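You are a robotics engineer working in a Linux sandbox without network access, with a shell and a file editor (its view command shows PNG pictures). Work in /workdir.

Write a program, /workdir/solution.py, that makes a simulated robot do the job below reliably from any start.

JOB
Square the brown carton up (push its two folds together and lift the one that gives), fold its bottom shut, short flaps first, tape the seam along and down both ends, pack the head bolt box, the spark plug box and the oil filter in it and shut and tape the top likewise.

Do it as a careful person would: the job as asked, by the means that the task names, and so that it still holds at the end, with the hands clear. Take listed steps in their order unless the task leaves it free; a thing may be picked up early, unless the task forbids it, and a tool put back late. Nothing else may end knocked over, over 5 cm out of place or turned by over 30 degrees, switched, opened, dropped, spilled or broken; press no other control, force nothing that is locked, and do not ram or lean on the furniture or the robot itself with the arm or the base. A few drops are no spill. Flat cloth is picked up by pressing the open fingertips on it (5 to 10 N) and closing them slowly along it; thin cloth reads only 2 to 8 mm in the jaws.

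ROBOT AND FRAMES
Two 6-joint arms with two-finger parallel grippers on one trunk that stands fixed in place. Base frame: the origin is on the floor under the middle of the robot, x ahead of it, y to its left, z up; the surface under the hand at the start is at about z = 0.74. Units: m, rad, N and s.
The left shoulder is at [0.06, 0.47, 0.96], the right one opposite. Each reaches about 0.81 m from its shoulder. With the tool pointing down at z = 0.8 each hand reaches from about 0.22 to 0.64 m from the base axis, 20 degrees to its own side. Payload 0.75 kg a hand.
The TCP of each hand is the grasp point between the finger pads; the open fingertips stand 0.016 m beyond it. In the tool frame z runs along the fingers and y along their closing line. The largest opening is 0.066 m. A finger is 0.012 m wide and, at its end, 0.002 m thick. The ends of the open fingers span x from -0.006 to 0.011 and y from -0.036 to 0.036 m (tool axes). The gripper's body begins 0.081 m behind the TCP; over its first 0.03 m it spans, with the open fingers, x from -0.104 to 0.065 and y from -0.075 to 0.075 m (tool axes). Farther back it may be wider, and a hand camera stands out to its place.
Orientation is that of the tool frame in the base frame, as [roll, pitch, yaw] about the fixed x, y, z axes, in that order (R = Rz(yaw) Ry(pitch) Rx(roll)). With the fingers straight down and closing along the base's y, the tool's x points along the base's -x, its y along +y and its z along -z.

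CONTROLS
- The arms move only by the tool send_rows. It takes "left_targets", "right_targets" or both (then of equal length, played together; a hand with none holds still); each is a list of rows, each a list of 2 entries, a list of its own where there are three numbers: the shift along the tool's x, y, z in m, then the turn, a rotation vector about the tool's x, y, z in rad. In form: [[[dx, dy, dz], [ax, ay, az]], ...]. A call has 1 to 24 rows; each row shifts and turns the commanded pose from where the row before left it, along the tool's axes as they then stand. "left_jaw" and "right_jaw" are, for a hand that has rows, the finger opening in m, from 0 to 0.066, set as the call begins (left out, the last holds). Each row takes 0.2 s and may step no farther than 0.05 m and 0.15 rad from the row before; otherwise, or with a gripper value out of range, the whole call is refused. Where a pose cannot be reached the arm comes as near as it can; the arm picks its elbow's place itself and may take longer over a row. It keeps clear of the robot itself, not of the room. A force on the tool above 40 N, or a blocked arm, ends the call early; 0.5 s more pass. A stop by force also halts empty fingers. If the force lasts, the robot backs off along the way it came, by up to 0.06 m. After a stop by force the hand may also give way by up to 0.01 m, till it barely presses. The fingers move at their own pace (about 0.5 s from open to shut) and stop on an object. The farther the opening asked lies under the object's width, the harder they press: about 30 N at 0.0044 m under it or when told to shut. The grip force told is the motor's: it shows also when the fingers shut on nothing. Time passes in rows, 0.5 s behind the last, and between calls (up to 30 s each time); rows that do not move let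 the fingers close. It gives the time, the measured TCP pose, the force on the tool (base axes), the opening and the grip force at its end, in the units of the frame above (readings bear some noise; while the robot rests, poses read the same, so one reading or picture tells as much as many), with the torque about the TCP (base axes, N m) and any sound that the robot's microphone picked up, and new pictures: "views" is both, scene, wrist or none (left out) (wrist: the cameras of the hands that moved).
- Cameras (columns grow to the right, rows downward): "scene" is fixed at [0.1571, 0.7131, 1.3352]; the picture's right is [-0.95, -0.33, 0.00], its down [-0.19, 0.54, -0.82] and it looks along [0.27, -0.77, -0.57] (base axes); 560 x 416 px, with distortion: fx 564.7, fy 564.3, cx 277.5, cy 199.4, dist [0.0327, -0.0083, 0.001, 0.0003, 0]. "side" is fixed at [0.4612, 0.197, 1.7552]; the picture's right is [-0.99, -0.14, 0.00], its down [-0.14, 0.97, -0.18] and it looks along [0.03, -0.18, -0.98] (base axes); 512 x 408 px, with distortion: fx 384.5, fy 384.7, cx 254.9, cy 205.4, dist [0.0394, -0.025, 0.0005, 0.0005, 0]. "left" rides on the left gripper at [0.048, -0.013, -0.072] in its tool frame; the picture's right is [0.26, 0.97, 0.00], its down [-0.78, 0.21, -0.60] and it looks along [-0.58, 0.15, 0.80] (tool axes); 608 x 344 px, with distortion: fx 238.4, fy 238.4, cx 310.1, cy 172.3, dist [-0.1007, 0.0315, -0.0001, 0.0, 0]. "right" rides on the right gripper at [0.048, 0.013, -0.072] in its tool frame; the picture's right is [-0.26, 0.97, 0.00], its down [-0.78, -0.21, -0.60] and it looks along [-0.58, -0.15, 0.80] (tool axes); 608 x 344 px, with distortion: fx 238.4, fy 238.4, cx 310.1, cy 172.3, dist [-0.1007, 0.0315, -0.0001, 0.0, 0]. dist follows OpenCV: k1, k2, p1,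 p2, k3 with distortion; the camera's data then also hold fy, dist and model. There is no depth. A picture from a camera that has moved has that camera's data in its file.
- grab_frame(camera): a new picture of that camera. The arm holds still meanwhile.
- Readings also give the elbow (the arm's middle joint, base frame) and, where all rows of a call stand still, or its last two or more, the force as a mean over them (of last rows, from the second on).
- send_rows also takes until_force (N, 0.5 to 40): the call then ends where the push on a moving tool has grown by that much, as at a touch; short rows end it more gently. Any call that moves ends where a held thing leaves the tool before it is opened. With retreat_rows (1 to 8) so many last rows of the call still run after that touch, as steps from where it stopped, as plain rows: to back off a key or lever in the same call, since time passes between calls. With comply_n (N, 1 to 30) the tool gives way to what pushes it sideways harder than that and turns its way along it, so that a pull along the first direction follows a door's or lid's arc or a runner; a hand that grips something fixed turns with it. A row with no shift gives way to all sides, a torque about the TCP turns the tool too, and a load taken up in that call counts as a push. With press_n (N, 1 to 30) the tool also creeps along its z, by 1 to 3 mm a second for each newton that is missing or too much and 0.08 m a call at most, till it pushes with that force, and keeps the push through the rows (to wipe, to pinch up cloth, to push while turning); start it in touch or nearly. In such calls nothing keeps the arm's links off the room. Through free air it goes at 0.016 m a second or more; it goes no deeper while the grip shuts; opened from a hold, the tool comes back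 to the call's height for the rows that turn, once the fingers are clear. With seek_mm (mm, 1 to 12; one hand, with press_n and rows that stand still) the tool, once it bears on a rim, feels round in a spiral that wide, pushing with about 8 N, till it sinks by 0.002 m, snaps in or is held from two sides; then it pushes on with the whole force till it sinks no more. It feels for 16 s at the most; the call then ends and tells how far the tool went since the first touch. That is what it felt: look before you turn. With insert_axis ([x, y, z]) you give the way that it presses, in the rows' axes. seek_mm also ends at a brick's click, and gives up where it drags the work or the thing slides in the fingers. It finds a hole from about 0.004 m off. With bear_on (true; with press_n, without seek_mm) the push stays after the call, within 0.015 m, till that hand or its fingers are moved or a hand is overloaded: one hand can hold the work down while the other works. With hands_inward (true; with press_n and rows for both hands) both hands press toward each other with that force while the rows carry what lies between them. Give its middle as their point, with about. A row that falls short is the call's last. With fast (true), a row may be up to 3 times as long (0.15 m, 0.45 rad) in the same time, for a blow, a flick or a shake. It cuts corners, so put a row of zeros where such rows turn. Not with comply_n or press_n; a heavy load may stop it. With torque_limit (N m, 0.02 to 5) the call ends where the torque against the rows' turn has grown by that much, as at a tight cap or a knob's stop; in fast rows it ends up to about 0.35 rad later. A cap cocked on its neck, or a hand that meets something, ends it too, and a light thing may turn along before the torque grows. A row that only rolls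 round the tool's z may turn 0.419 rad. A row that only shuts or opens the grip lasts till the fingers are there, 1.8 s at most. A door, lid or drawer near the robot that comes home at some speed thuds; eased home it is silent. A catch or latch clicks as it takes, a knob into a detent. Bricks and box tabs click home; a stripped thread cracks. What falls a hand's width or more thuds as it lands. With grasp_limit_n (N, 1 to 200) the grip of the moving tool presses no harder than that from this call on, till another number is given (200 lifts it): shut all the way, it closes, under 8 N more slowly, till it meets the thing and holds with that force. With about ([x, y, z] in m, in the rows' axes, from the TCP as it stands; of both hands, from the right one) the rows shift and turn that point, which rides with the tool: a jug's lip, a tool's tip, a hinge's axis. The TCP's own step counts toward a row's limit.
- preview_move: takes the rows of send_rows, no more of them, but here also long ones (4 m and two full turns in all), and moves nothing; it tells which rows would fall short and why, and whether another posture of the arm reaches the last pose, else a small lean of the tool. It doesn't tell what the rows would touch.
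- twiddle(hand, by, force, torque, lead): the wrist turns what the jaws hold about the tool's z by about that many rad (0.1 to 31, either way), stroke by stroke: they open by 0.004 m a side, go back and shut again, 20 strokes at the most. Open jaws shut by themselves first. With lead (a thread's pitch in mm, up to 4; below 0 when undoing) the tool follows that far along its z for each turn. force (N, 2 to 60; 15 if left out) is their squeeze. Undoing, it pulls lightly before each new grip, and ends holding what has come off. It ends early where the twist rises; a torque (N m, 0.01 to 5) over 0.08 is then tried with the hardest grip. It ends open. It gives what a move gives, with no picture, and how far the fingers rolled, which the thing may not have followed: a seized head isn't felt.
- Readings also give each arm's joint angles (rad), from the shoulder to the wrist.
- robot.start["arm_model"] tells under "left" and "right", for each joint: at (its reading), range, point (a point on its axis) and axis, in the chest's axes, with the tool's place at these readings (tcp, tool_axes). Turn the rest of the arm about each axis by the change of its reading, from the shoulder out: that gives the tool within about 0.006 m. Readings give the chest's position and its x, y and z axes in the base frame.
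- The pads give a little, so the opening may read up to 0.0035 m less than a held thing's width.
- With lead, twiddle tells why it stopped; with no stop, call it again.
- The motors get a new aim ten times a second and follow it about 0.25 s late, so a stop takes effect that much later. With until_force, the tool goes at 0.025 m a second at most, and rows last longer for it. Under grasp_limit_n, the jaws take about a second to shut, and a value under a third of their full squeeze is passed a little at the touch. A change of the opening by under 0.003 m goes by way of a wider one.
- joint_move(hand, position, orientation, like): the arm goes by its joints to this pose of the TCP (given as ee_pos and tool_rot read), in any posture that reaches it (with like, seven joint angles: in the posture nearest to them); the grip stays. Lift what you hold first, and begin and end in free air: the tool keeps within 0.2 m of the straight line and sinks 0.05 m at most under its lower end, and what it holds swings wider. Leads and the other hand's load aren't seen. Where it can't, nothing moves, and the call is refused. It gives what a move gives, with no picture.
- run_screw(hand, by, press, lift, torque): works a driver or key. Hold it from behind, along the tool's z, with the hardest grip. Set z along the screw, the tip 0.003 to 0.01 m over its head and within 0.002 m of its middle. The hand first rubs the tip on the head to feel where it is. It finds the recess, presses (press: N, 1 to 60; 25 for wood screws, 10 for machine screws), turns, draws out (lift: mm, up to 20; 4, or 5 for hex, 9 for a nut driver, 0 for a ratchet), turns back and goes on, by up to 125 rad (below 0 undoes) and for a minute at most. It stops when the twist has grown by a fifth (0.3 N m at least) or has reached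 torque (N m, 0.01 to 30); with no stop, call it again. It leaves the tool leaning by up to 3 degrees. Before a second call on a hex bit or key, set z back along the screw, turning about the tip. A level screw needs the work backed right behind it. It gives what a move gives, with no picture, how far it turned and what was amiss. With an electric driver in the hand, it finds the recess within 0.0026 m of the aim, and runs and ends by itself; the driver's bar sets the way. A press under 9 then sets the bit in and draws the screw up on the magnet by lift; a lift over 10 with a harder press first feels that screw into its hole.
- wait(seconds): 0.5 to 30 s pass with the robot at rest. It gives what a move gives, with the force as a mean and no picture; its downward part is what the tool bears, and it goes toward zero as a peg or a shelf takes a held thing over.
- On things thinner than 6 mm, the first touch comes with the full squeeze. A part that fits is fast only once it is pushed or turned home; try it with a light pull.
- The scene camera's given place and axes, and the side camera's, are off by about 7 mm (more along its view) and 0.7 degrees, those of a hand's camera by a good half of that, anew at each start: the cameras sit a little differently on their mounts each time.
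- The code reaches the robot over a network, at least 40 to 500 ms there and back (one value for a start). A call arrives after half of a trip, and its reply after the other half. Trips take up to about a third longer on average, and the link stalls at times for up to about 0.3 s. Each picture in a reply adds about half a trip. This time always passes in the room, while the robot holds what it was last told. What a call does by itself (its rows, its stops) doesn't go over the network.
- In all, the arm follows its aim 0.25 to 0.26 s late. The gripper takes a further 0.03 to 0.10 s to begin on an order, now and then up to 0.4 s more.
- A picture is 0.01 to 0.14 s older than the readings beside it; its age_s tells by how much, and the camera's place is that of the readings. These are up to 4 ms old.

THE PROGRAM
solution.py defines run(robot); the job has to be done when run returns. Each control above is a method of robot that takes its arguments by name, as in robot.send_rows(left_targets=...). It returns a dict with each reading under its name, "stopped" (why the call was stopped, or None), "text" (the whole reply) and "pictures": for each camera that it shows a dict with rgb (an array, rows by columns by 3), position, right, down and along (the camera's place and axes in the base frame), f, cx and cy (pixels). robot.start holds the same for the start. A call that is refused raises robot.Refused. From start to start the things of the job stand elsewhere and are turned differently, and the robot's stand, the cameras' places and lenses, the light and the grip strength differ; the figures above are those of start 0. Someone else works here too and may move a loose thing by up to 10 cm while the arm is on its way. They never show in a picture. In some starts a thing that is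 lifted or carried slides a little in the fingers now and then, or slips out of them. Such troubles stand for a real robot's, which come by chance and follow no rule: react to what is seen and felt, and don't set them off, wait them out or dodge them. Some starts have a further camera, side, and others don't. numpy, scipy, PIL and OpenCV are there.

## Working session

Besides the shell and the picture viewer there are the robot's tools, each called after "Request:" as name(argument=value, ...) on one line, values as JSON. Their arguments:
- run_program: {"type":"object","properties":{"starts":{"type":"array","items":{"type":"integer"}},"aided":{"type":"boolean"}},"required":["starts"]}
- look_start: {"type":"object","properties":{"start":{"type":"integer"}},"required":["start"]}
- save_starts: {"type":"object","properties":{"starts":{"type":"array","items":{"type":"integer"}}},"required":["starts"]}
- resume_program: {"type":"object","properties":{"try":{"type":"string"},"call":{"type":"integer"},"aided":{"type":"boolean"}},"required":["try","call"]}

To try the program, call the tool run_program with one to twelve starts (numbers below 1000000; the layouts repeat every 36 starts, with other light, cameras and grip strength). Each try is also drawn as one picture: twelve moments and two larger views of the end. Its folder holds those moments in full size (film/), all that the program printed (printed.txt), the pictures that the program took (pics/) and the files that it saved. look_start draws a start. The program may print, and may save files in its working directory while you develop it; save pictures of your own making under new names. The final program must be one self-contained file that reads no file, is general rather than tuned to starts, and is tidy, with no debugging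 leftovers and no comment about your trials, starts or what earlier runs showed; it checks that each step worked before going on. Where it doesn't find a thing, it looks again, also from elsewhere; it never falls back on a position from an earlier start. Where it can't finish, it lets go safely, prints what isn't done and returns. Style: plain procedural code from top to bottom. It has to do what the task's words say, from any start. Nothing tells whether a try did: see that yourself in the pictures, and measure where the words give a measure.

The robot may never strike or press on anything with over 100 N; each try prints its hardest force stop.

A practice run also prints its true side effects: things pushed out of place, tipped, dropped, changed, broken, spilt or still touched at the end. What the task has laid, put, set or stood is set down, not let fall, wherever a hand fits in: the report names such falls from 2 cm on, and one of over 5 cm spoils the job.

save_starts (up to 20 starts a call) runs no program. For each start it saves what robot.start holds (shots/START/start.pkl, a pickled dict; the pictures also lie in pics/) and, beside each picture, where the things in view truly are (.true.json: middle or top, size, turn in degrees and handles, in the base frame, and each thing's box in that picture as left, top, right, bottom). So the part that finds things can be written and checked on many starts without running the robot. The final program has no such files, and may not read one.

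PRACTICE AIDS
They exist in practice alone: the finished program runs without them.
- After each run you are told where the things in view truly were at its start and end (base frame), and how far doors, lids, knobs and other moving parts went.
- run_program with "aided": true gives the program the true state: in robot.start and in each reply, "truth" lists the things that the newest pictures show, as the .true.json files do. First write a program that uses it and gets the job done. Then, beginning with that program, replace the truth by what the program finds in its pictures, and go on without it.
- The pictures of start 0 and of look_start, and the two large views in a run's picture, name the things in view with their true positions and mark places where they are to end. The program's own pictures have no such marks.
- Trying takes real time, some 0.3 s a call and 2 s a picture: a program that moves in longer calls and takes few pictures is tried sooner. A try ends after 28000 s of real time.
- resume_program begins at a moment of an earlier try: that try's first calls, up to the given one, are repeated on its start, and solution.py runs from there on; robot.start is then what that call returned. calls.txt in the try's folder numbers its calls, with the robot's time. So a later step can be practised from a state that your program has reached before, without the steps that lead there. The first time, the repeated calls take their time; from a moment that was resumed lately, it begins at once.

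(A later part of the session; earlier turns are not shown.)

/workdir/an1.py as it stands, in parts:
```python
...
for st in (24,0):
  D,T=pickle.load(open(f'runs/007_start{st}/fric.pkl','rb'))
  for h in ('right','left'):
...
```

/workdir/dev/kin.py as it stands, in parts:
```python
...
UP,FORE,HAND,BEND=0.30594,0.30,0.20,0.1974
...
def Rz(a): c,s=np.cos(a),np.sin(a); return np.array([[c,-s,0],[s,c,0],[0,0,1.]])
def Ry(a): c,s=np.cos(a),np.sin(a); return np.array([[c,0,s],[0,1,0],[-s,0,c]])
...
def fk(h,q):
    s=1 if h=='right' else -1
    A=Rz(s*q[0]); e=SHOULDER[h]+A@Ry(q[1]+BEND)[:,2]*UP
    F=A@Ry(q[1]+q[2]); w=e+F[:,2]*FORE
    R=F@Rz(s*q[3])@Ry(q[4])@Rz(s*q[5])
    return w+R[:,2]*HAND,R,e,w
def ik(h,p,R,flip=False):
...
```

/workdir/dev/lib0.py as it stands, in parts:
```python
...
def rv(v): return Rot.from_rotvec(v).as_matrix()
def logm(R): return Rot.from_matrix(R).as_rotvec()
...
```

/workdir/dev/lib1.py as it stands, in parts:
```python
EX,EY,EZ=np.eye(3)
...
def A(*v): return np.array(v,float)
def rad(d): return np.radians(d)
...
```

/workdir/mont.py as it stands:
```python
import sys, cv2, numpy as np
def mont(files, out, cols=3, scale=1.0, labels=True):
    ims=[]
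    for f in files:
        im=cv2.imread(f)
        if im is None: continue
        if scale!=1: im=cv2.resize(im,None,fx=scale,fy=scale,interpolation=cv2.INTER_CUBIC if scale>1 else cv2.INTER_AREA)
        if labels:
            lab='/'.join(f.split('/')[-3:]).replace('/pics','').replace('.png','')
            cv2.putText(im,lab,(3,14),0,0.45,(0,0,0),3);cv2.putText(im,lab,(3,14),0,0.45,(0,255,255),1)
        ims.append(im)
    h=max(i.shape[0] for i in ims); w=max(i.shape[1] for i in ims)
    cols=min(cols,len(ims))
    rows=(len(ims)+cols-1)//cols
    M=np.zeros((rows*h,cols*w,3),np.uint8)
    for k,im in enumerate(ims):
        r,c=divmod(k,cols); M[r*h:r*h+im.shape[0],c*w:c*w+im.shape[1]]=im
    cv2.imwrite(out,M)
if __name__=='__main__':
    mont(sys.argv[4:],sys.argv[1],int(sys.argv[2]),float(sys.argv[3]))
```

View /workdir/v/a.png

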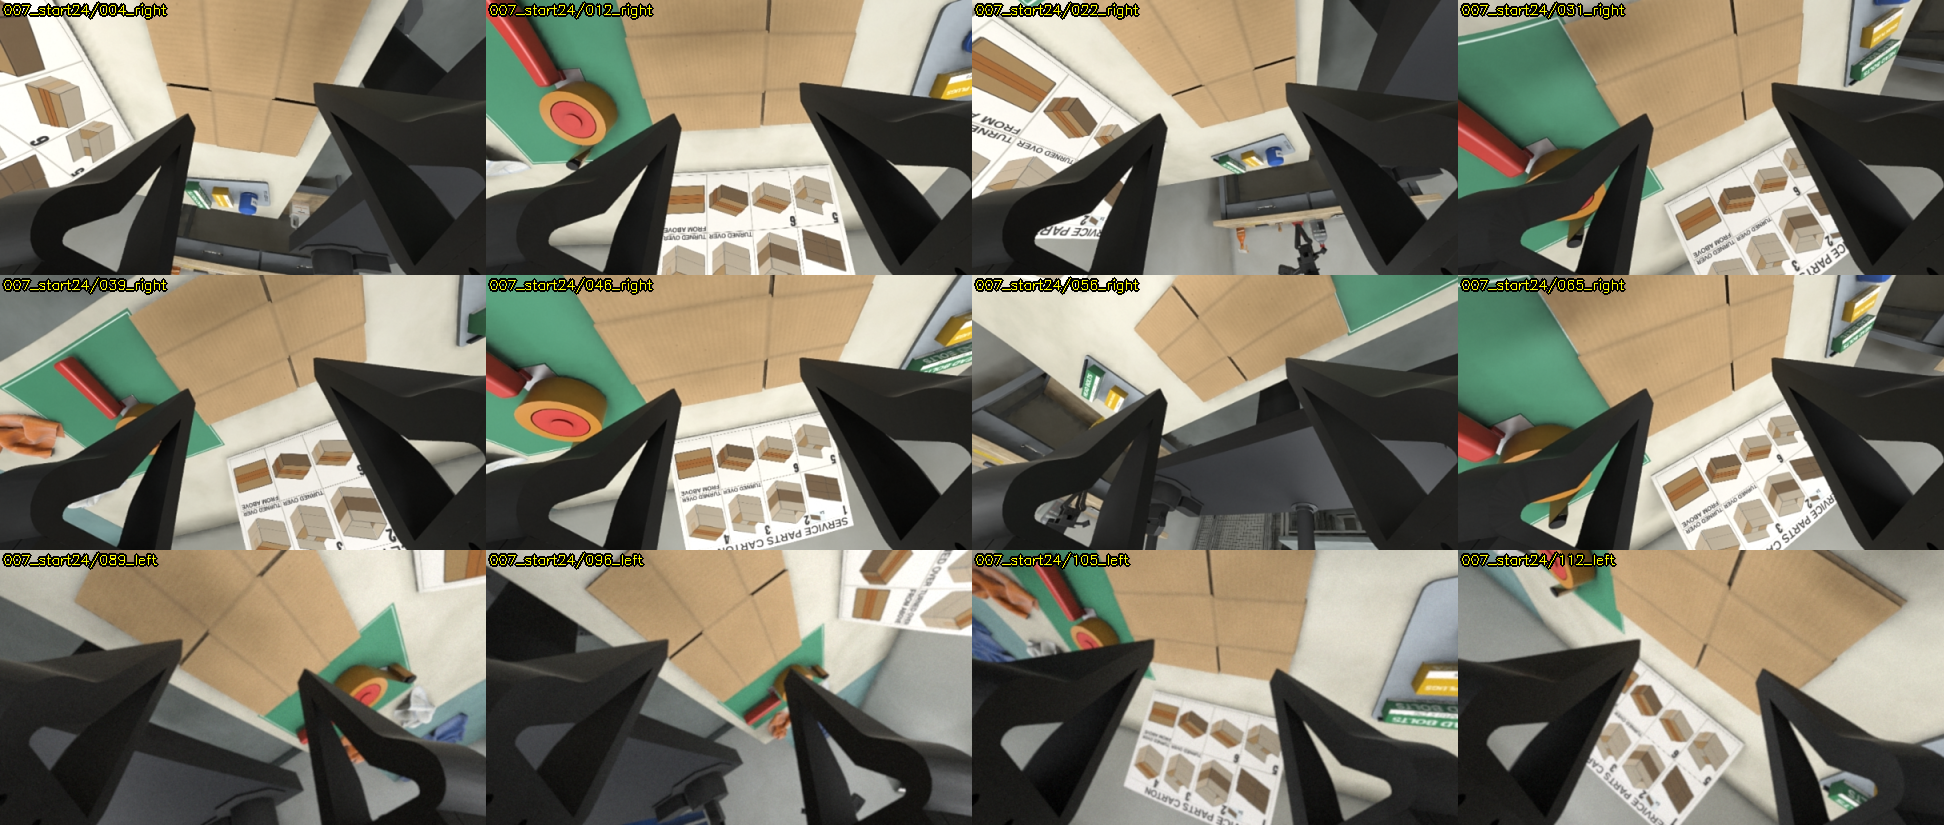

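```bash
cd /workdir; cat > dev/vis0.py <<'E'
from scipy.optimize import least_squares
from scipy.ndimage import map_coordinates
def camof(pic):
    return dict(p=np.array(pic['position'],float),R=Rot.from_matrix(np.column_stack([pic['right'],pic['down'],pic['along']])).as_matrix(),f=pic['f'],fy=pic.get('fy',pic['f']),cx=pic['cx'],cy=pic['cy'],dist=np.array(pic.get('dist',[0,0,0,0,0]),float))
def proj(c,P):
    X=(np.atleast_2d(P)-c['p'])@c['R']; z=np.maximum(X[:,2],1e-3)
    x,y=X[:,0]/z,X[:,1]/z; r2=np.minimum(x*x+y*y,4.0); k1,k2,p1,p2,k3=c['dist']
    g=1+k1*r2+k2*r2*r2+k3*r2**3
    xd=x*g+2*p1*x*y+p2*(r2+2*x*x); yd=y*g+p1*(r2+2*y*y)+2*p2*x*y
    return np.column_stack([c['f']*xd+c['cx'],c['fy']*yd+c['cy']])
def rays(c,uv):
    uv=np.atleast_2d(uv).astype(float); xd=(uv[:,0]-c['cx'])/c['f']; yd=(uv[:,1]-c['cy'])/c['fy']; x,y=xd.copy(),yd.copy(); k1,k2,p1,p2,k3=c['dist']
    for i in range(12):
        r2=x*x+y*y; g=1+k1*r2+k2*r2*r2+k3*r2**3
        x=(xd-2*p1*x*y-p2*(r2+2*x*x))/g; y=(yd-p1*(r2+2*y*y)-2*p2*x*y)/g
    return np.column_stack([x,y,np.ones_like(x)])@c['R'].T
def onplane(c,uv,z):
    d=rays(c,uv); return c['p']+d*((z-c['p'][2])/d[:,2])[:,None]
def ortho(pic,c,z,x0,x1,y0,y1,res):
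    xs=np.arange(x1,x0,-res); ys=np.arange(y1,y0,-res)
    X,Y=np.meshgrid(xs,ys,indexing='ij'); uv=proj(c,np.column_stack([X.ravel(),Y.ravel(),np.full(X.size,z)])).astype(np.float32)
    return cv2.remap(pic['rgb'],uv[:,0].reshape(X.shape),uv[:,1].reshape(X.shape),cv2.INTER_CUBIC)
E
cat > an2.py <<'E'
for f in ('lib0','kin','lib1','vis0'): exec(open(f'dev/{f}.py').read())
import pickle
D,T=pickle.load(open('runs/007_start24/fric.pkl','rb'))
ims=[]
for d in D[0:28:4]+D[28::6]:
    c=camof(d['pic']); im=ortho(d['pic'],c,0.752,0.26,0.58,-0.34,0.12,0.001).copy()
    cv2.rectangle(im,(120-74,580-545),(120+296,580-291),(255,0,0),1); cv2.line(im,(120+76,0),(120+76,320),(255,0,0),1)
    ims.append(im[:320,:460,::-1])
cv2.imwrite('v/a.png',np.vstack([np.hstack(ims[i:i+4]) for i in (0,4,8)]))
E
python3 an2.py
```

```text
(no output)
```

View /workdir/v/a.png

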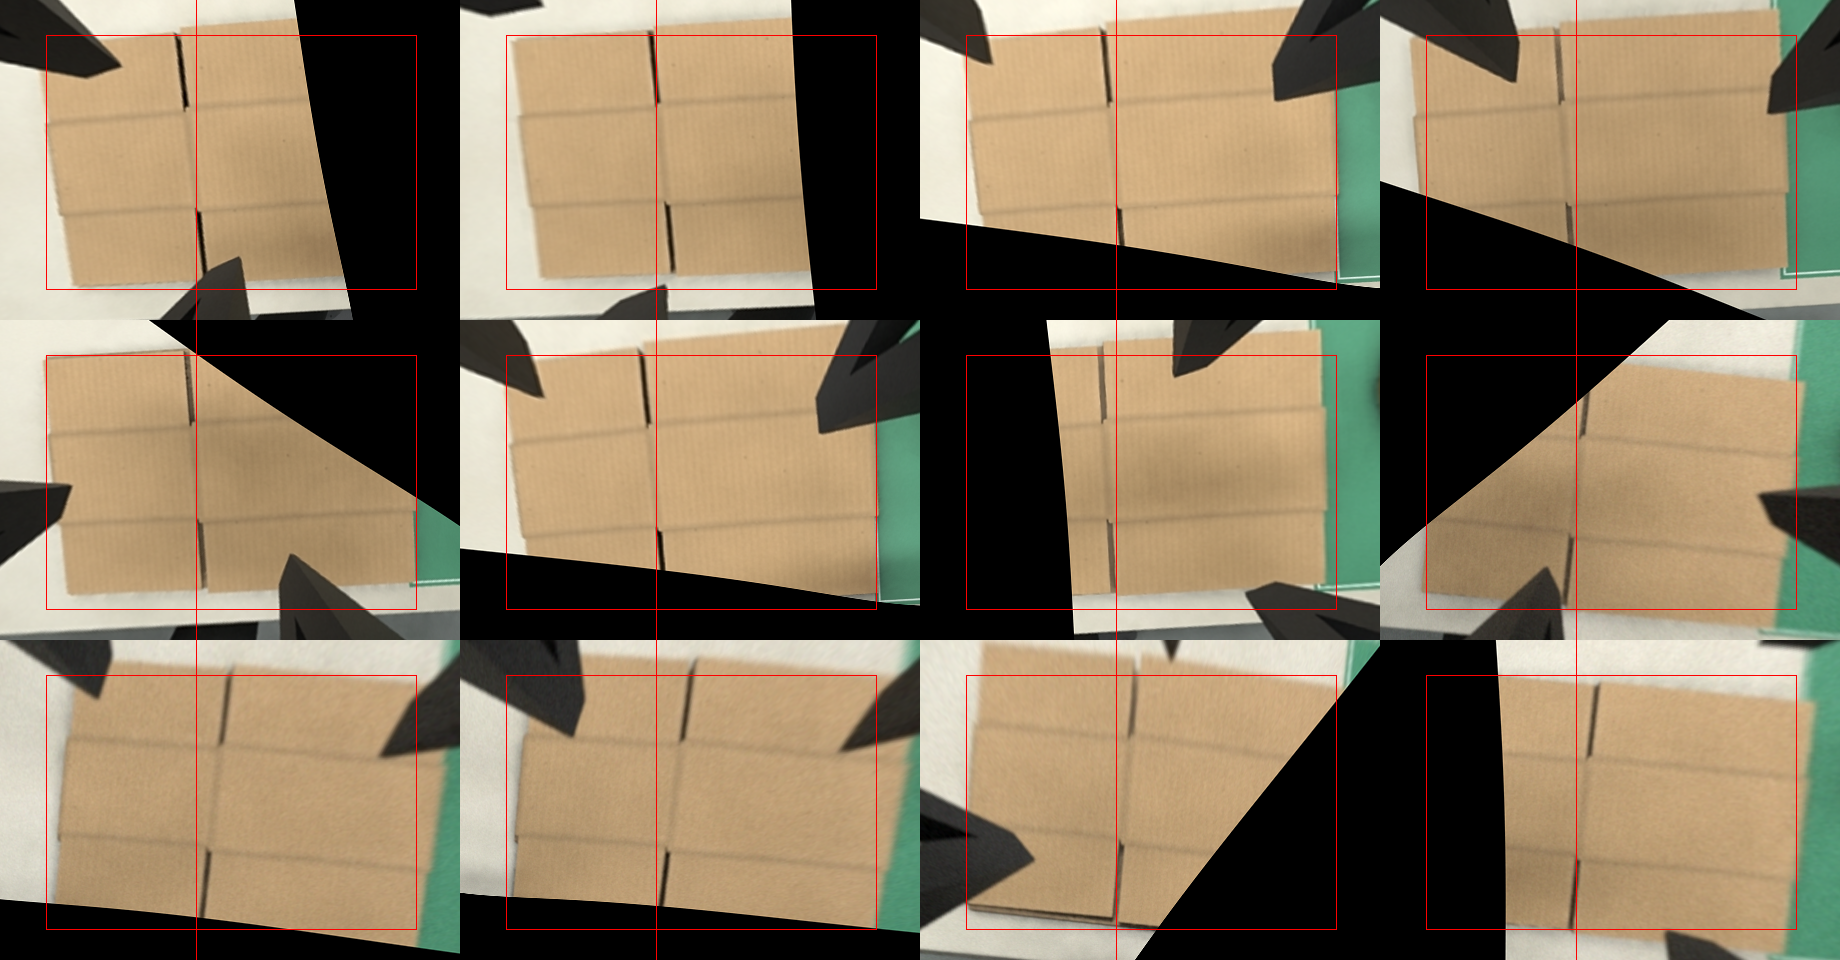

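```bash
cd /workdir; cat > an2.py <<'E'
for f in ('lib0','kin','lib1','vis0'): exec(open(f'dev/{f}.py').read())
import pickle,sys
np.set_printoptions(linewidth=220,suppress=True,precision=1)
def feats(rgb):
    f=cv2.GaussianBlur(rgb.astype(np.float32),(0,0),0.7); s=f.sum(2)+1
    return (f[...,0]-f[...,2])/s, s/3
def segs(m):
    # (a,b,outward,kind)
    a,b,c,d,e=m
    zl=lambda u:0.0077+ (u+0.11)/0.15*0.0052
    L=[]
    for s in (1,-1):
        L.append(((-0.10,s*(0.122+a),zl(-0.10)),(0.03,s*(0.122+a),zl(0.03)),(0,s,0),0))
        L.append(((0.05,s*(0.1255+b),0.013),(0.25,s*(0.1255+b),0.013),(0,s,0),0))
        L.append(((-0.106+c,s*0.06,zl(-0.106)),(-0.106+c,s*0.115,zl(-0.106)),(-1,0,0),0))
        L.append(((0.259+d,s*0.06,0.013),(0.259+d,s*0.115,0.013),(1,0,0),0))
        L.append(((0.038+e,s*0.06,0.012),(0.038+e,s*0.115,0.012),(1,0,0),1))
    return L
def samples(m,o,Rc):
    P=[];N=[];K=[]
    for a,b,n,k in segs(m):
        a,b=np.array(a),np.array(b); n_=int(np.linalg.norm(b-a)/0.008+0.5)
        for t in np.linspace(0,1,max(n_,6) if k<2 else 2):
            P.append(o+Rc@(a+(b-a)*t)); N.append(Rc@np.array(n,float)); K.append(k)
    return np.array(P),np.array(N),np.array(K)
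def measure(F,c,P,N,K,rng):
    br,lum=F; H,W=br.shape; out=[]
    ts=np.linspace(-rng,rng,61)
    for i,(p,n,k) in enumerate(zip(P,N,K)):
        uv=proj(c,p+ts[:,None]*n)
        if uv.min()<2 or uv[:,0].max()>W-3 or uv[:,1].max()>H-3: continue
        b=map_coordinates(br,uv[:,::-1].T,order=1); l=map_coordinates(lum,uv[:,::-1].T,order=1)
        if k==0:
            if l.min()<60: continue
            g=-np.gradient(b); j=g.argmax()
            if b[:5].mean()-b[-5:].mean()<0.05 or j<3 or j>57: continue
            w=np.maximum(g-0.5*g[j],0)*(np.abs(np.arange(61)-j)<12)
        else:
            if min(l[:4].mean(),l[-4:].mean())<90 or l.min()>0.8*np.median(l): continue
            w=np.maximum((np.median(l)+l.min())/2-l,0)
        t=(w*ts).sum()/w.sum()
        out.append((i,*proj(c,p+t*n)[0]))
    return np.array(out)
def resid(c,P,N,obs):
    i=obs[:,0].astype(int); T=np.cross(N[i],EZ)
    a=proj(c,P[i]); b=proj(c,P[i]+T*0.002); t=(b-a); t/=np.linalg.norm(t,axis=1)[:,None]
    d=obs[:,1:]-a; return d[:,0]*t[:,1]-d[:,1]*t[:,0]
def moved(c,x):
    c=dict(c); c['p']=c['p']+x[:3]; c['R']=rv(x[3:6])@c['R']; return c
OUT={}
for st,o,yaw in ((24,A(0.418,-0.036,0.74),-90),(0,A(0.434,-0.055,0.74),-99.8)):
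    D,T=pickle.load(open(f'runs/007_start{st}/fric.pkl','rb')); Rc=Rz(rad(yaw))
    m=np.zeros(5); P,N,K=samples(m,o,Rc)
    for d in D:
        F=feats(d['pic']['rgb']); c0=camof(d['pic']); x=np.zeros(6)
        for rng in (0.035,0.025,0.012,0.007,0.007):
            obs=measure(F,moved(c0,x),P,N,K,rng)
            if len(obs)<10: continue
            x=least_squares(lambda x:np.r_[resid(moved(c0,x),P,N,obs),x[:3]/0.02,x[3:]/0.06],x,loss='soft_l1',f_scale=1).x
        d['obs']=obs; d['x']=x; d['rms']=np.median(np.abs(resid(moved(c0,x),P,N,obs))) if len(obs)>9 else 9
        if st==24 and len(OUT)==0 and (D.index(d) if False else 1): pass
    for d in D[0:8]+D[28:36]: print(d['h'],len(d['obs']),round(d['rms'],2),d['x'][:3]*1000,np.degrees(d['x'][3:]))
    OUT[st]=(D,o,Rc)
pickle.dump(OUT,open('cal.pkl','wb'))
E
time python3 an2.py
```

```text
right 74 0.08 [ 1.3 -2.5 -3.1] [ 0.9  3.7 -3.9]
right 73 0.12 [ 1.6 -1.1 -1.5] [ 1.1  3.7 -3.8]
right 60 0.39 [2.4 1.5 5.1] [-0.7  2.6 -3.6]
right 56 0.38 [3.  0.7 5.8] [-0.5  2.7 -3.7]
right 91 0.17 [ 0.4  0.8 -2.1] [ 1.2  3.5 -3.1]
right 90 0.19 [ 1.4  1.  -1.5] [ 1.1  3.7 -3.1]
right 82 0.13 [ 0.4  1.6 -0.8] [ 1.7  3.7 -3.3]
right 80 0.15 [ 0.6  1.8 -1.1] [ 1.7  3.7 -3.3]
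left 84 0.24 [-0.9 12.  -3.8] [-1.7  1.1  5.8]
left 87 0.2 [-0.1 12.8 -4.2] [-1.8  1.2  5.8]
left 92 0.33 [ 2.5  9.6 -7. ] [-2.4  2.9  5.1]
left 97 0.46 [ 2.   7.6 -6.5] [-2.   2.6  5.3]
left 84 0.26 [-0.9 11.8 -4.4] [-1.6  1.4  5.8]
left 89 0.28 [-0.5 11.6 -3.6] [-1.4  1.2  5.9]
left 67 0.4 [11.5  5.9 -3.1] [-1.   3.4  5.1]
left 71 0.42 [ 9.3  6.8 -2.3] [-1.3  3.6  5.1]
right 72 0.11 [-1.6  1.4 -0.2] [-0.1  0.5 -1.5]
right 72 0.11 [-1.6  2.3 -0.2] [-0.1  0.5 -1.5]
right 63 0.24 [10.3 -4.6  8.5] [ 1.   1.2 -1. ]
right 64 0.27 [10.5 -5.1  7.9] [ 0.9  1.2 -1.1]
right 90 0.13 [0.4 3.9 0.2] [-0.4  0.8 -1.4]
right 92 0.13 [-0.6  3.4 -0. ] [-0.3  0.8 -1.5]
right 81 0.1 [-1.   1.5 -0.3] [ 0.1  0.8 -1.5]
right 80 0.08 [-1.6  2.2 -0.4] [ 0.1  0.7 -1.4]
left 69 0.34 [ 4.2 -1.2 -0.3] [-2.   2.   1.5]
left 67 0.39 [ 3.6 -0.9  0.6] [-1.8  1.8  1.4]
left 59 0.16 [ 6.  -7.5 -4.6] [-1.3  0.6  2.7]
left 53 0.14 [ 5.5 -8.1 -4.8] [-1.4  0.5  2.6]
left 51 0.14 [16.8 -7.8 -3. ] [-1.3  2.4  1.9]
left 52 0.12 [  3.6 -10.2  -4.1] [-0.9  0.9  2.5]
left 74 0.18 [ 4.8 -6.3 -5.3] [-0.8  0.2  2.7]
left 82 0.17 [ 4.4 -6.2 -4.1] [-1.3  0.3  2.6]
real	0m17.439s
user	0m17.104s
sys	0m0.446s
```

```bash
cd /workdir; cat > an3.py <<'E'
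src=open('an2.py').read().split('OUT={}')[0]; exec(src)
OUT=pickle.load(open('cal.pkl','rb'))
def grav(q):
    a=q[1]+BEND; f=q[1]+q[2]; R=Ry(f)@Rz(q[3])@Ry(q[4])
    return np.sin(a),np.sin(f),R[0,2]
def model(d,x,kind):
    h=d['h']; c=camof(d['pic']); p,R=d['meas']; q=ik(h,p,R)
    Rm=R.T@c['R']; pm=R.T@(c['p']-p)
    dq=np.zeros(6)
    if 'q' in kind: dq=x[:6].copy()
    if 'g' in kind:
        ga,gf,gh=grav(q); dq[1]+=x[12]*(ga+0.6*gf+0.25*gh); dq[2]+=x[13]*(gf+0.4*gh); dq[4]+=x[14]*gh
    if 'b' in kind: dq+=x[15:21]*d['dir']
    p2,R2=fk(h,q+dq)[:2]
    if 'w' in kind: R2=rv(x[21:24])@R2; p2=p2+x[24:27]
    if 't' in kind: p2=p2+R2@x[27:30]; R2=R2@rv(x[30:33])
    c['p']=p2+R2@(pm+x[6:9]); c['R']=R2@rv(x[9:12])@Rm
    return c,p2,R2
sig=np.r_[[0.05]*6,[0.004]*3,[0.007]*3,[0.05]*3,[0.02]*6,[0.06]*3,[0.01]*3,[0.01]*3,[0.06]*3]
for st,(D,o,Rc) in OUT.items():
  P,N,K=samples(np.zeros(5),o,Rc)
  for h in ('right','left'):
    ds=[d for d in D if d['h']==h and len(d['obs'])>30]
    for kind in ('q','qg','qgb','w','wt','qgwt'):
        def f(x):
            return np.concatenate([resid(model(d,x,kind)[0],P,N,d['obs']) for d in ds]+[x/sig])
        r=least_squares(f,np.zeros(33),loss='soft_l1',f_scale=1,x_scale=sig,max_nfev=15); x=r.x
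        e=np.array([np.r_[(model(d,x,kind)[1]-d['meas'][0])*1000,np.degrees(logm(model(d,x,kind)[2]@d['meas'][1].T))] for d in ds])
        print(st,h,kind,round(r.cost),round(np.median(np.abs(r.fun)),2),'dq',x[:6]*1000,'mnt',x[6:9]*1000,np.degrees(x[9:12]),'g',x[12:15]*1000,'b' if 'b' in kind else '',x[15:21]*1000 if 'b' in kind else '','tcp',e.mean(0),e.std(0))
E
time python3 an3.py
```

```text
24 right q 617 0.57 dq [-16.8  12.5 -15.9  30.7  38.3  37.5] mnt [-0.4 -3.  -0.6] [-0.2 -0.4  0.2] g [0. 0. 0.]   tcp [-0.9 -3.  -0.9  0.3  3.  -3.1] [0.6 1.6 1.  0.5 0.3 0.4]
24 right qg 512 0.46 dq [-19.5  37.5   5.1  33.3  47.5  36.9] mnt [ 0.  -2.4 -1.4] [-0.2 -0.5  0.1] g [-13.1 -34.9   4.4]   tcp [ 1.2 -2.1 -1.4  0.1  3.3 -3.2] [0.8 1.9 1.1 0.6 0.4 0.5]
24 right qgb 466 0.46 dq [-20.1  35.5 -26.4  34.2  47.4  36.4] mnt [-0.2 -2.2 -1.8] [-0.1 -0.4  0.1] g [-10.2  -5.    5.6] b [-0.4 -0.6 -0.5 -0.4 -0.5 -0.8] tcp [ 1.4 -2.1 -1.7  0.2  3.4 -3.2] [0.8 1.8 1.1 0.6 0.4 0.5]
24 right w 1182 0.74 dq [0. 0. 0. 0. 0. 0.] mnt [ 1.4  2.1 17.9] [ 0.2 -0.8  3. ] g [-0. -0. -0.]   tcp [ 2.6 -7.5 17.1  0.3  3.3 -0.4] [0. 0. 0. 0. 0. 0.]
24 right wt 1172 0.75 dq [0. 0. 0. 0. 0. 0.] mnt [ 0.2 -0.1  1.4] [-0.1  0.1  0.1] g [-0.  0. -0.]   tcp [ 3.3 -5.1  1.9  0.6  3.5 -3.3] [1.4 2.2 0.5 0.7 0.7 0.1]
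24 right qgwt 451 0.4 dq [-8.7  3.6 24.2 32.8 47.8 19.1] mnt [-0.  -0.3 -1. ] [-0.1  0.1  0.1] g [  3.2 -25.5 -17.4]   tcp [ 3.2 -2.7 -0.3  0.3  3.5 -3.2] [1.  2.4 0.9 0.9 0.6 0.4]
24 left q 657 0.51 dq [-12.4 -10.6   8.8  10.6   8.9  82.9] mnt [1.9 2.6 5. ] [-0.3  0.2 -0.2] g [0. 0. 0.]   tcp [ 3.2  5.9  1.9 -1.3  2.1  5.1] [1.1 0.4 0.7 0.6 0.6 0.1]
24 left qg 651 0.51 dq [-12.3 -13.4  15.3  10.7   7.3  82.7] mnt [1.9 2.5 5.2] [-0.3  0.2 -0.2] g [ 1.6 -5.6  5.2]   tcp [ 3.1  6.   2.1 -1.3  2.   5.1] [1.1 0.5 0.6 0.6 0.6 0.1]
24 left qgb 617 0.46 dq [-12.5 -13.6   7.5  11.    7.   82.9] mnt [1.9 2.2 5. ] [-0.3  0.2 -0.1] g [1.8 1.7 4.7] b [-0.4 -0.1 -0.5 -0.5 -0.5 -0.4] tcp [ 3.1  6.   2.  -1.4  2.1  5.1] [1.1 0.5 0.6 0.6 0.6 0.1]
24 left w 749 0.47 dq [0. 0. 0. 0. 0. 0.] mnt [ 2.8 -1.8 10.2] [-0.3 -0.2 -5.5] g [ 0.  0. -0.]   tcp [5.5 7.7 7.6 0.2 1.3 0.2] [0. 0. 0. 0. 0. 0.]
24 left wt 736 0.47 dq [0. 0. 0. 0. 0. 0.] mnt [0.5 0.5 1.1] [ 0.1  0.1 -0.1] g [-0.  0.  0.]   tcp [ 7.5  6.9 -1.3 -1.3  2.7  5.1] [2.8 1.6 1.1 0.7 0.6 0.3]
24 left qgwt 527 0.44 dq [  1.5 -30.2  31.2   0.3  -1.8  32.8] mnt [0.4 0.4 1.1] [ 0.1  0.2 -0.1] g [  6.4 -20.3  21. ]   tcp [ 6.   7.4 -1.8 -1.5  2.4  5.2] [2.5 1.7 1.  0.6 0.5 0.2]
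0 right q 427 0.4 dq [ -0.8  12.3 -10.   -3.8   9.7  25. ] mnt [-1.2 -1.3 -2.9] [-0.1 -0.2  0. ] g [0. 0. 0.]   tcp [ 1.4 -0.  -2.3 -0.4  0.6 -1.3] [0.3 0.4 0.6 0.2 0.3 0.2]
0 right qg 417 0.39 dq [ 0.1 14.5  5.9 -4.8 11.2 26.2] mnt [-1.  -1.6 -3.1] [-0.1 -0.2  0. ] g [ -0.9 -17.2  -1.7]   tcp [ 1.4  0.3 -2.3 -0.4  0.6 -1.3] [0.3 0.4 0.6 0.2 0.3 0.2]
0 right qgb 377 0.37 dq [ -0.8  13.8 -17.9  -3.6   9.6  25.5] mnt [-1.4 -1.3 -3.7] [-0.1 -0.2  0. ] g [0.7 6.5 0.4] b [-0.6 -0.5 -0.4 -0.2 -0.6 -0.7] tcp [ 1.6  0.2 -2.8 -0.4  0.7 -1.4] [0.3 0.5 0.8 0.2 0.3 0.2]
0 right w 512 0.41 dq [0. 0. 0. 0. 0. 0.] mnt [-1.1 -0.3  4.5] [-0.2 -0.3  2. ] g [-0. -0. -0.]   tcp [-1.1 -0.9  4.4 -0.7 -0.   0.6] [0. 0. 0. 0. 0. 0.]
0 right wt 506 0.41 dq [0. 0. 0. 0. 0. 0.] mnt [-0.1 -0.2  0.6] [0.1 0.  0. ] g [ 0.  0. -0.]   tcp [-0.  -0.4  0.9 -0.3  0.3 -1.3] [1.  1.5 0.3 0.4 0.5 0.1]
0 right qgwt 393 0.38 dq [ 8.6 -2.7 20.4 -6.9 21.7 11.2] mnt [-0.2 -0.1 -1.3] [0.1 0.  0. ] g [  8.1 -19.5 -24.1]   tcp [ 2.3 -0.  -0.4 -0.3  0.7 -1.3] [0.9 1.6 0.4 0.5 0.5 0.2]
0 left q 571 0.53 dq [ 1.8  1.  -2.9  2.8 -6.1 45. ] mnt [-0.8 -0.6  6.3] [ 0.  -0.3  0. ] g [0. 0. 0.]   tcp [-0.7 -2.2  0.7 -1.2  0.7  2.1] [0.6 0.2 0.2 0.3 0.3 0.2]
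0 left qg 538 0.49 dq [  2.9 -22.6  26.6   1.6 -12.3  47.1] mnt [-1.5 -0.8  8.8] [-0.  -0.2 -0. ] g [  9.2 -14.9   4.1]   tcp [-1.9 -0.8  2.7 -1.4  0.6  2.1] [0.4 0.6 0.5 0.4 0.3 0.2]
0 left qgb 527 0.47 dq [  2.9 -22.6  24.5   1.5 -12.3  47.2] mnt [-1.4 -0.8  8.8] [-0.  -0.2 -0. ] g [  9.3 -13.1   4.1] b [-0.1  0.1 -0.3  0.1 -0.4 -0.1] tcp [-1.9 -0.8  2.6 -1.4  0.6  2.1] [0.4 0.6 0.5 0.4 0.3 0.2]
0 left w 643 0.58 dq [0. 0. 0. 0. 0. 0.] mnt [-0.8 -2.6  2.5] [-0.1 -0.4 -2. ] g [ 0. -0. -0.]   tcp [ 1.7 -2.7 -2.4 -0.8  0.4  0.3] [0. 0. 0. 0. 0. 0.]
0 left wt 639 0.58 dq [0. 0. 0. 0. 0. 0.] mnt [-0.1 -0.1  0.3] [ 0.1 -0.1 -0. ] g [-0.  0. -0.]   tcp [ 2.4 -3.8 -3.9 -1.4  0.8  2.2] [0.7 0.4 0.2 0.3 0.3 0.2]
0 left qgwt 465 0.4 dq [ -6.4 -42.   29.6  -4.4  -9.2  12.7] mnt [-0.1 -0.1  0.9] [ 0.1 -0.1 -0. ] g [ 10.9 -17.5   4.7]   tcp [ 1.6 -3.1 -3.5 -1.5  0.7  2.2] [1.5 0.8 0.5 0.4 0.2 0.2]
real	1m32.468s
user	1m54.758s
sys	0m0.293s
```

```bash
cd /workdir; cat > dev/base.py <<'E'
import numpy as np, cv2, time
from scipy.spatial.transform import Rotation as Rot
from scipy.optimize import least_squares
from scipy.ndimage import map_coordinates
EX,EY,EZ=np.eye(3)
TABLE=0.74
def A(*v): return np.array(v,float)
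rad=np.radians
def rpy(v): return Rot.from_euler('xyz', v).as_matrix()
def rv(v): return Rot.from_rotvec(v).as_matrix()
def logm(R): return Rot.from_matrix(R).as_rotvec()
def unit(v):
    v=np.asarray(v,float); return v/np.linalg.norm(v)
def frame(z, x):
    z=unit(z); x=np.asarray(x,float); x=unit(x-z*(x@z)); return np.column_stack([x,np.cross(z,x),z])
def Rz(a): c,s=np.cos(a),np.sin(a); return np.array([[c,-s,0],[s,c,0],[0,0,1.]])
def Ry(a): c,s=np.cos(a),np.sin(a); return np.array([[c,0,s],[0,1,0],[-s,0,c]])
def Rx(a): c,s=np.cos(a),np.sin(a); return np.array([[1.,0,0],[0,c,-s],[0,s,c]])
def tool(az,el,spin=0): return Rz(rad(az))@Ry(rad(90+el))@Rz(rad(spin))
def tip(p,R): return (np.array(p)-0.016*R[:,2],R)
SHOULDER={'left':A(0.06,0.47,0.9605),'right':A(0.06,-0.47,0.9605)}
UP,FORE,HAND,BEND=0.30594,0.30,0.20,0.1974
LO=A(-3.054,-1.815,0.035,-3.054,-1.8326,-3.054); HI=A(3.054,1.2217,3.1067,3.054,2.199,3.054)
def fk(h,q):
    s=1 if h=='right' else -1
    B=Rz(s*q[0]); e=SHOULDER[h]+B@Ry(q[1]+BEND)[:,2]*UP
    F=B@Ry(q[1]+q[2]); w=e+F[:,2]*FORE
    R=F@Rz(s*q[3])@Ry(q[4])@Rz(s*q[5])
    return w+R[:,2]*HAND,R,e,w
def ik(h,p,R,near=None):
    s=1 if h=='right' else -1
    d=np.asarray(p)-R[:,2]*HAND-SHOULDER[h]; L=np.linalg.norm(d)
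    az=np.arctan2(d[1],d[0]); r=np.hypot(d[0],d[1])
    c=(L*L-UP*UP-FORE*FORE)/(2*UP*FORE)
    if abs(c)>1: return None
    el=np.arccos(c); a=np.arctan2(r,d[2])-np.arctan2(FORE*np.sin(el),UP+FORE*np.cos(el))
    M=(Rz(az)@Ry(a+el)).T@R
    q5=np.arccos(np.clip(M[2,2],-1,1)); q4=np.arctan2(M[1,2],M[0,2]); q6=np.arctan2(M[2,1],-M[2,0])
    q=A(s*az,a-BEND,el+BEND,s*q4,q5,s*q6)
    if near is None: return q
    f=q+A(0,0,0,np.pi,-2*q5,np.pi)
    for v in (q,f): v[[3,5]]-=2*np.pi*np.round((v-near)[[3,5]]/(2*np.pi))
    return min((q,f),key=lambda v:np.abs(v-near).sum())
S={'log':open('log.txt','w') if __name__!='__main__' else None}
def log(*a):
    print(*a,file=S['log'],flush=True)
OFF={'left':np.zeros(6),'right':np.zeros(6)}
def qread(h,r=None):
    r=r or S['r']; q=A(*r[h+'_joint angles'])[[0,1,3,4,5,6]]
    q2=ik(h,A(*r[h+'_ee_pos']),rpy(r[h+'_tool_rot']),q)
    return q if q2 is None or np.abs(q2-q).max()>0.03 else q2
def pose(h,r=None): return fk(h,qread(h,r)+OFF[h])[:2]
def play(q): return A(0.0035,0.0135+0.012*abs(np.sin(q[1]+BEND)),0.008,0.003,0.004,0.003)
def reset(h,cmd=None):
    q=qread(h); r=S['r']
    S[h]=dict(cmd=cmd or (A(*r[h+'_ee_pos']),rpy(r[h+'_tool_rot'])),q=q,s=np.zeros(6),aim=pose(h),bias=np.zeros(6))
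def init(robot):
    S['robot']=robot; S['r']=robot.start
    for h in ('left','right'): reset(h)
def jump(h,p,R,near=None):
    q=ik(h,p,R,near)-OFF[h]; pc,Rc=fk(h,q)[:2]
    S['r']=S['robot'].joint_move(hand=h,position=pc.tolist(),orientation=Rot.from_matrix(Rc).as_euler('xyz').tolist(),like=np.insert(q,2,0).tolist())
    reset(h,(pc,Rc)); S[h]['s']=np.clip((q-S[h]['q'])/play(q),-1,1)
    log('jump',h,S['r']['clock'],np.round((pose(h)[0]-p)*1000))
def between(a,b,t): return a[0]+(b[0]-a[0])*t,a[1]@rv(logm(a[1].T@b[1])*t)
def path(ways,step=0.035,turn=0.11,jaws={},tag='',**kw):
    robot=S['robot']; P={h:[S[h]['aim']] for h in ways}
    for k in range(len(next(iter(ways.values())))):
        n=1
        for h in ways:
            p,R=ways[h][k]; p0,R0=P[h][-1]
            n=max(n,int(np.ceil(np.linalg.norm(p-p0)/step-1e-6)),int(np.ceil(np.linalg.norm(logm(R0.T@R))/turn-1e-6)))
        for h in ways:
            a=P[h][-1]; P[h]+=[between(a,ways[h][k],(i+1)/n) for i in range(n)]
    rows={h:[] for h in ways}; st={h:dict(S[h]) for h in ways}
    for i in range(1,len(next(iter(P.values())))):
        new={}; n=1
        for h in ways:
            t=st[h]; q=ik(h,*P[h][i],t['q']+OFF[h])
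            if q is None: log('UNREACHABLE',h,np.round(P[h][i][0],3)); raise RuntimeError('reach')
            q=q-OFF[h]; t['s']=np.clip(t['s']+(q-t['q'])/0.001,-1,1); t['q']=q; t['aim']=P[h][i]
            new[h]=fk(h,q+play(q)*t['s']+t['bias'])[:2]; c=t['cmd']
            n=max(n,int(np.linalg.norm(new[h][0]-c[0])/0.0495)+1,int(np.linalg.norm(logm(c[1].T@new[h][1]))/0.149)+1)
        for h in ways:
            c=st[h]['cmd']; R=c[1]; w=logm(R.T@new[h][1])/n
            for k in range(n): rows[h].append([(R.T@(new[h][0]-c[0])/n).tolist(),w.tolist()]); R=R@rv(w)
            st[h]['cmd']=new[h]
    n=len(next(iter(rows.values()))); bad=False
    for i in range(0,n,24):
        a={h+'_targets':rows[h][i:i+24] for h in rows}
        for h in jaws: a[h+'_jaw']=jaws[h]
        k2=dict(kw)
        if i+24<n: k2.pop('views',None)
        r=robot.send_rows(**a,**k2); S['r']=r
        extra=[l for l in r['text'].split('\n') if not l.startswith(('left_','right_','clock','chest','right joints','left joints','stops so'))]
        if extra: log('TEXT',extra)
        if r['stopped'] or 'out of reach' in r['text']: bad=True; break
    for h in ways:
        S[h]=st[h]; p,R=S[h]['aim']; m=pose(h)
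        log(tag,h[0],'t',r['clock'],'at',np.round(m[0],3),'err',np.round((m[0]-p)*1000).astype(int),'rot',np.round(np.degrees(logm(m[1]@R.T)),1),'F',np.round(r[h+'_ft_force']).astype(int),'gap',r[h+'_finger_gap'])
        if bad: reset(h)
    return r
def go(goals,**kw): return path({h:[g] for h,g in goals.items()},**kw)
def aim(h,d=0): return (S[h]['aim'][0]+d,S[h]['aim'][1])
def settle(*hands,**kw):
    for h in hands:
        t=S[h]; e=t['q']-qread(h); big=np.abs(e)>0.0015
        t['bias']=t['bias']+np.where(big,e,0); t['s']=np.where(big,np.sign(e),t['s'])
    return go({h:aim(h) for h in hands},**kw)
TR={}
def truth(r=None):
    r=r or S['r']
    for t in r.get('truth') or []: TR[t['name']]=t
    return TR
def snap(cam='side',tag=''):
    r=S['robot'].grab_frame(camera=cam); T={t['name']:t for t in r.get('truth') or []}; TR.update(T)
    c=T.get('brown carton',{})
    log('##',tag,c.get('centre'),c.get('yaw'),c.get('tilt'),' '.join('%s=%d'%(''.join(w[0] for w in n[13:].replace(' flap','').replace('bottom','B').replace('top','T').split()),t['now']) for n,t in sorted(T.items()) if 'now' in t))
    for n,t in T.items():
        if 'tape' in n and S.get('gunlog'): log('   ',{k:v for k,v in t.items() if k not in ('box','size')})
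    return r
E
cat > dev/e2.py <<'E'
def run(robot):
    OFF['right']=A(-16.8,12.5,-15.9,30.7,38.3,37.5)/1000; OFF['left']=A(-12.4,-10.6,8.8,10.6,8.9,82.9)/1000
    init(robot); T=truth(); c=T['brown carton']
    yaw=c['yaw']; u=Rz(rad(yaw))[:,0]; v=Rz(rad(yaw))[:,1]; o=A(*c['centre'][:2],TABLE)
    P=lambda a,b,z: o+a*u+b*v+z*EZ
    RL=tool(yaw+15,45); RR=tool(yaw+180-10,55)
    jump('left',*tip(P(-0.125,0,0.12),RL)); jump('right',*tip(P(0.272,0,0.14),RR))
    go({'left':tip(P(-0.13,0,0.02),RL),'right':tip(P(0.275,0,0.02),RR)},jaws={'left':0,'right':0})
    go({'left':tip(P(-0.125,0,0.006),RL),'right':tip(P(0.272,0,0.007),RR)},step=0.005)
    go({'left':tip(P(-0.113,0,0.006),RL),'right':tip(P(0.262,0,0.007),RR)},step=0.005,views='both'); snap()
    go({'right':aim('right',-0.006*u)},step=0.003,views='wrist'); snap()
    go({'right':aim('right',-0.004*u+0.02*EZ)},step=0.004); snap('scene')
    last=10
    for a in (20,40,60,90):
        pts=[tip(P(0.11+0.14*np.cos(rad(b)),0,0.14*np.sin(rad(b))),RR) for b in np.arange(last+5,a+1,5)]; last=a
        path({'right':pts},step=0.015); snap('scene',a)
    go({'right':aim('right',0.09*u+0.02*EZ)},step=0.02); snap('scene','released')
    robot.wait(seconds=5); snap('side','5s')
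E
cat dev/base.py dev/e2.py > solution.py
```

```text
(no output)
```

Request:
run_program(starts=[24], aided=true)

```text
start 24: the program ran to its end; ended at 28 s after 22 calls; force stops 2, the hardest at 40 N; side effects: none; picture: runs/008_start24/film.png
truly, at the start (base frame, m): brown carton middle [0.418, -0.036, 0.742], turned -90.0 degrees; head bolt box middle [0.532, 0.33, 0.763], turned -78.0 degrees; brown carton inside top [0.373, -0.036, 0.818], turned -90.0 degrees; spark plug box middle [0.454, 0.313, 0.761], turned -78.0 degrees; oil filter middle [0.376, 0.297, 0.775], turned -78.0 degrees; order board middle [0.449, 0.312, 0.749], turned -78.0 degrees; brown carton left bottom flap middle [0.333, -0.001, 0.748], turned to 0.0 degrees (shut 90.0, open 0.0); brown carton front bottom flap middle [0.329, -0.036, 0.742], turned to 0.0 degrees (shut 90.0, open 0.0); brown carton left wall middle [0.418, -0.001, 0.748], turned to 2.0 degrees (shut 90.0, open 0.0); brown carton back bottom flap middle [0.329, -0.186, 0.751], turned to 0.0 degrees (shut 90.0, open 0.0); brown carton back wall middle [0.418, -0.186, 0.751], turned to 178.0 degrees (shut 90.0, open 0.0); brown carton left top flap middle [0.503, -0.001, 0.748], turned to 0.0 degrees (shut 90.0, open 0.0); brown carton front top flap middle [0.507, -0.036, 0.742], turned to 0.0 degrees (shut 90.0, open 0.0); brown carton back top flap middle [0.507, -0.186, 0.751], turned to 0.0 degrees (shut 90.0, open 0.0); red tape gun middle [0.448, -0.42, 0.769], turned 0.0 degrees
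truly, at the end (base frame, m): brown carton middle [0.418, -0.031, 0.742], turned -90.0 degrees; head bolt box middle [0.532, 0.33, 0.763], turned -78.0 degrees; brown carton inside top [0.374, -0.031, 0.818], turned -90.0 degrees; spark plug box middle [0.454, 0.313, 0.761], turned -78.0 degrees; oil filter middle [0.376, 0.297, 0.775], turned -78.0 degrees; brown carton left wall middle [0.419, 0.004, 0.748], turned to 2.0 degrees (shut 90.0, open 0.0); brown carton left top flap middle [0.503, 0.004, 0.748], turned to 0.0 degrees (shut 90.0, open 0.0); brown carton left bottom flap middle [0.334, 0.004, 0.748], turned to 0.0 degrees (shut 90.0, open 0.0); brown carton front top flap middle [0.507, -0.031, 0.742], turned to 0.0 degrees (shut 90.0, open 0.0); brown carton front bottom flap middle [0.33, -0.031, 0.742], turned to 0.0 degrees (shut 90.0, open 0.0); brown carton back wall middle [0.418, -0.181, 0.751], turned to 178.0 degrees (shut 90.0, open 0.0); brown carton back bottom flap middle [0.329, -0.181, 0.751], turned to 0.0 degrees (shut 90.0, open 0.0); brown carton back top flap middle [0.507, -0.181, 0.751], turned to 0.0 degrees (shut 90.0, open 0.0); order board middle [0.449, 0.312, 0.749], turned -78.0 degrees; red tape gun middle [0.448, -0.42, 0.769], turned 0.0 degrees; leaflet middle [0.768, -0.101, 0.873], turned -90.0 degrees
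truly, parts that move: brown carton left bottom flap turns from 90 (shut) to 0 (open) degrees: 0 at the start, 0 to 0 on the way, 0 at the end; brown carton front bottom flap turns from 90 (shut) to 0 (open) degrees: 0 at the start, 0 to 0 on the way, 0 at the end; brown carton left wall turns from 90 (shut) to 0 (open) degrees: 2 at the start, 2 to 2 on the way, 2 at the end; brown carton back bottom flap turns from 90 (shut) to 0 (open) degrees: 0 at the start, 0 to 0 on the way, 0 at the end; brown carton back wall turns from 90 (shut) to 0 (open) degrees: 178 at the start, 178 to 178 on the way, 178 at the end; brown carton left top flap turns from 90 (shut) to 0 (open) degrees: 0 at the start, 0 to 0 on the way, 0 at the end; brown carton front top flap turns from 90 (shut) to 0 (open) degrees: 0 at the start, 0 to 0 on the way, 0 at the end; brown carton back top flap turns from 90 (shut) to 0 (open) degrees: 0 at the start, 0 to 0 on the way, 0 at the end
```

```bash
cd /workdir; R=$(ls -d runs/* | tail -1); cut -c1-190 $R/log.txt; python3 mont.py v/a.png 4 0.8 $(ls $R/pics/*.png | tail -n +5)
```

```text
jump left 2.4 [ 0.  1. -2.]
jump right 5.3 [ -3.   0. -12.]
 l t 6.8 at [0.41  0.109 0.762] err [ -5   4 -10] rot [ 0.9  1.2 -0.2] F [-12  10  14] gap 0.0
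 r t 6.8 at [ 0.41  -0.321  0.764] err [-6 -1 -9] rot [-0.5  1.7  0.3] F [4 1 2] gap 0.0
TEXT ['stopped in row 3 (left hand): the force on the tool passed its limit at 40 N (the readings are from after the stop); the commanded pose is now the measured one']
 l t 8.1 at [0.412 0.104 0.762] err [-3  4  5] rot [-0.3  1.4  0.3] F [-1  1  3] gap 0.0
 r t 8.1 at [ 0.41  -0.319  0.756] err [-7 -2 -4] rot [-0.   1.8 -0. ] F [ 1  2 -1] gap 0.0
TEXT ['stopped in row 4 (left hand): the force on the tool passed its limit at 40 N (the readings are from after the stop); the commanded pose is now the measured one']
 l t 9.8 at [0.422 0.096 0.762] err [7 8 5] rot [ 0.1 -0.3  0.7] F [ 2 -3  1] gap 0.0
 r t 9.8 at [ 0.417 -0.308  0.762] err [ 0 -1  2] rot [-0.  -0.2  0.1] F [0 1 0] gap 0.0
##  [0.418, -0.036, 0.742] -90.0 0 bB=0 bT=0 bw=178 fT=0 lB=0 lT=0 lw=2 rB=0 rT=0 rw=2
 r t 11.2 at [ 0.414 -0.304  0.758] err [-2 -1 -4] rot [ 0.1  0.6 -0. ] F [-6 -3  5] gap 0.0
##  [0.418, -0.032, 0.742] -90.0 0 bB=0 bT=0 bw=178 fT=0 lB=0 lT=0 lw=2 rB=0 rT=0 rw=2
 r t 13.4 at [ 0.415 -0.299  0.781] err [-2 -1 -1] rot [-0.   0.5  0.3] F [ 9  1 -8] gap 0.0
##  [0.418, -0.031, 0.742] -90.0 0 bB=0 bT=0 bw=178 fT=0 lB=0 lT=0 lw=2 rB=0 rT=0 rw=2
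 r t 14.6 at [ 0.415 -0.288  0.799] err [-2 -1 -2] rot [-0.2  0.3 -0. ] F [-1  0 -6] gap 0.0
## 20 [0.418, -0.031, 0.742] -90.0 0 bB=0 bT=0 bw=178 fT=0 lB=0 lT=0 lw=2 rB=0 rT=0 rw=2
 r t 16.3 at [ 0.414 -0.264  0.841] err [-2 -2 -2] rot [-0.2  0.4 -0.1] F [-2  0 -7] gap 0.0
## 40 [0.418, -0.031, 0.742] -90.0 0 bB=0 bT=0 bw=178 fB=0 fT=0 lB=0 lT=0 lw=2 rB=0 rT=0 rw=2
 r t 17.9 at [ 0.415 -0.227  0.872] err [-1 -2 -2] rot [-0.5  0.4  0.2] F [-2 -1 -7] gap 0.0
## 60 [0.418, -0.031, 0.742] -90.0 0 bB=0 bT=0 bw=178 fB=0 fT=0 lB=0 lT=0 lw=2 rB=0 rT=0 rw=2
 r t 20.0 at [ 0.415 -0.159  0.887] err [-1 -4 -6] rot [-1.   0.7 -0. ] F [-8 -6  2] gap 0.0
## 90 [0.418, -0.031, 0.742] -90.0 0 bB=0 bT=0 bw=178 fB=0 fT=0 lB=0 lT=0 lw=2 rB=0 rT=0 rw=2
 r t 21.9 at [ 0.415 -0.246  0.91 ] err [-1 -1 -3] rot [-0.3  0.4 -0.2] F [10  4 -3] gap 0.0
## released [0.418, -0.031, 0.742] -90.0 0 bB=0 bT=0 bw=178 fB=0 fT=0 lB=0 lT=0 lw=2 rB=0 rT=0 rw=2
## 5s [0.418, -0.031, 0.742] -90.0 0 bB=0 bT=0 bw=178 fB=0 fT=0 lB=0 lT=0 lw=2 rB=0 rT=0 rw=2
```

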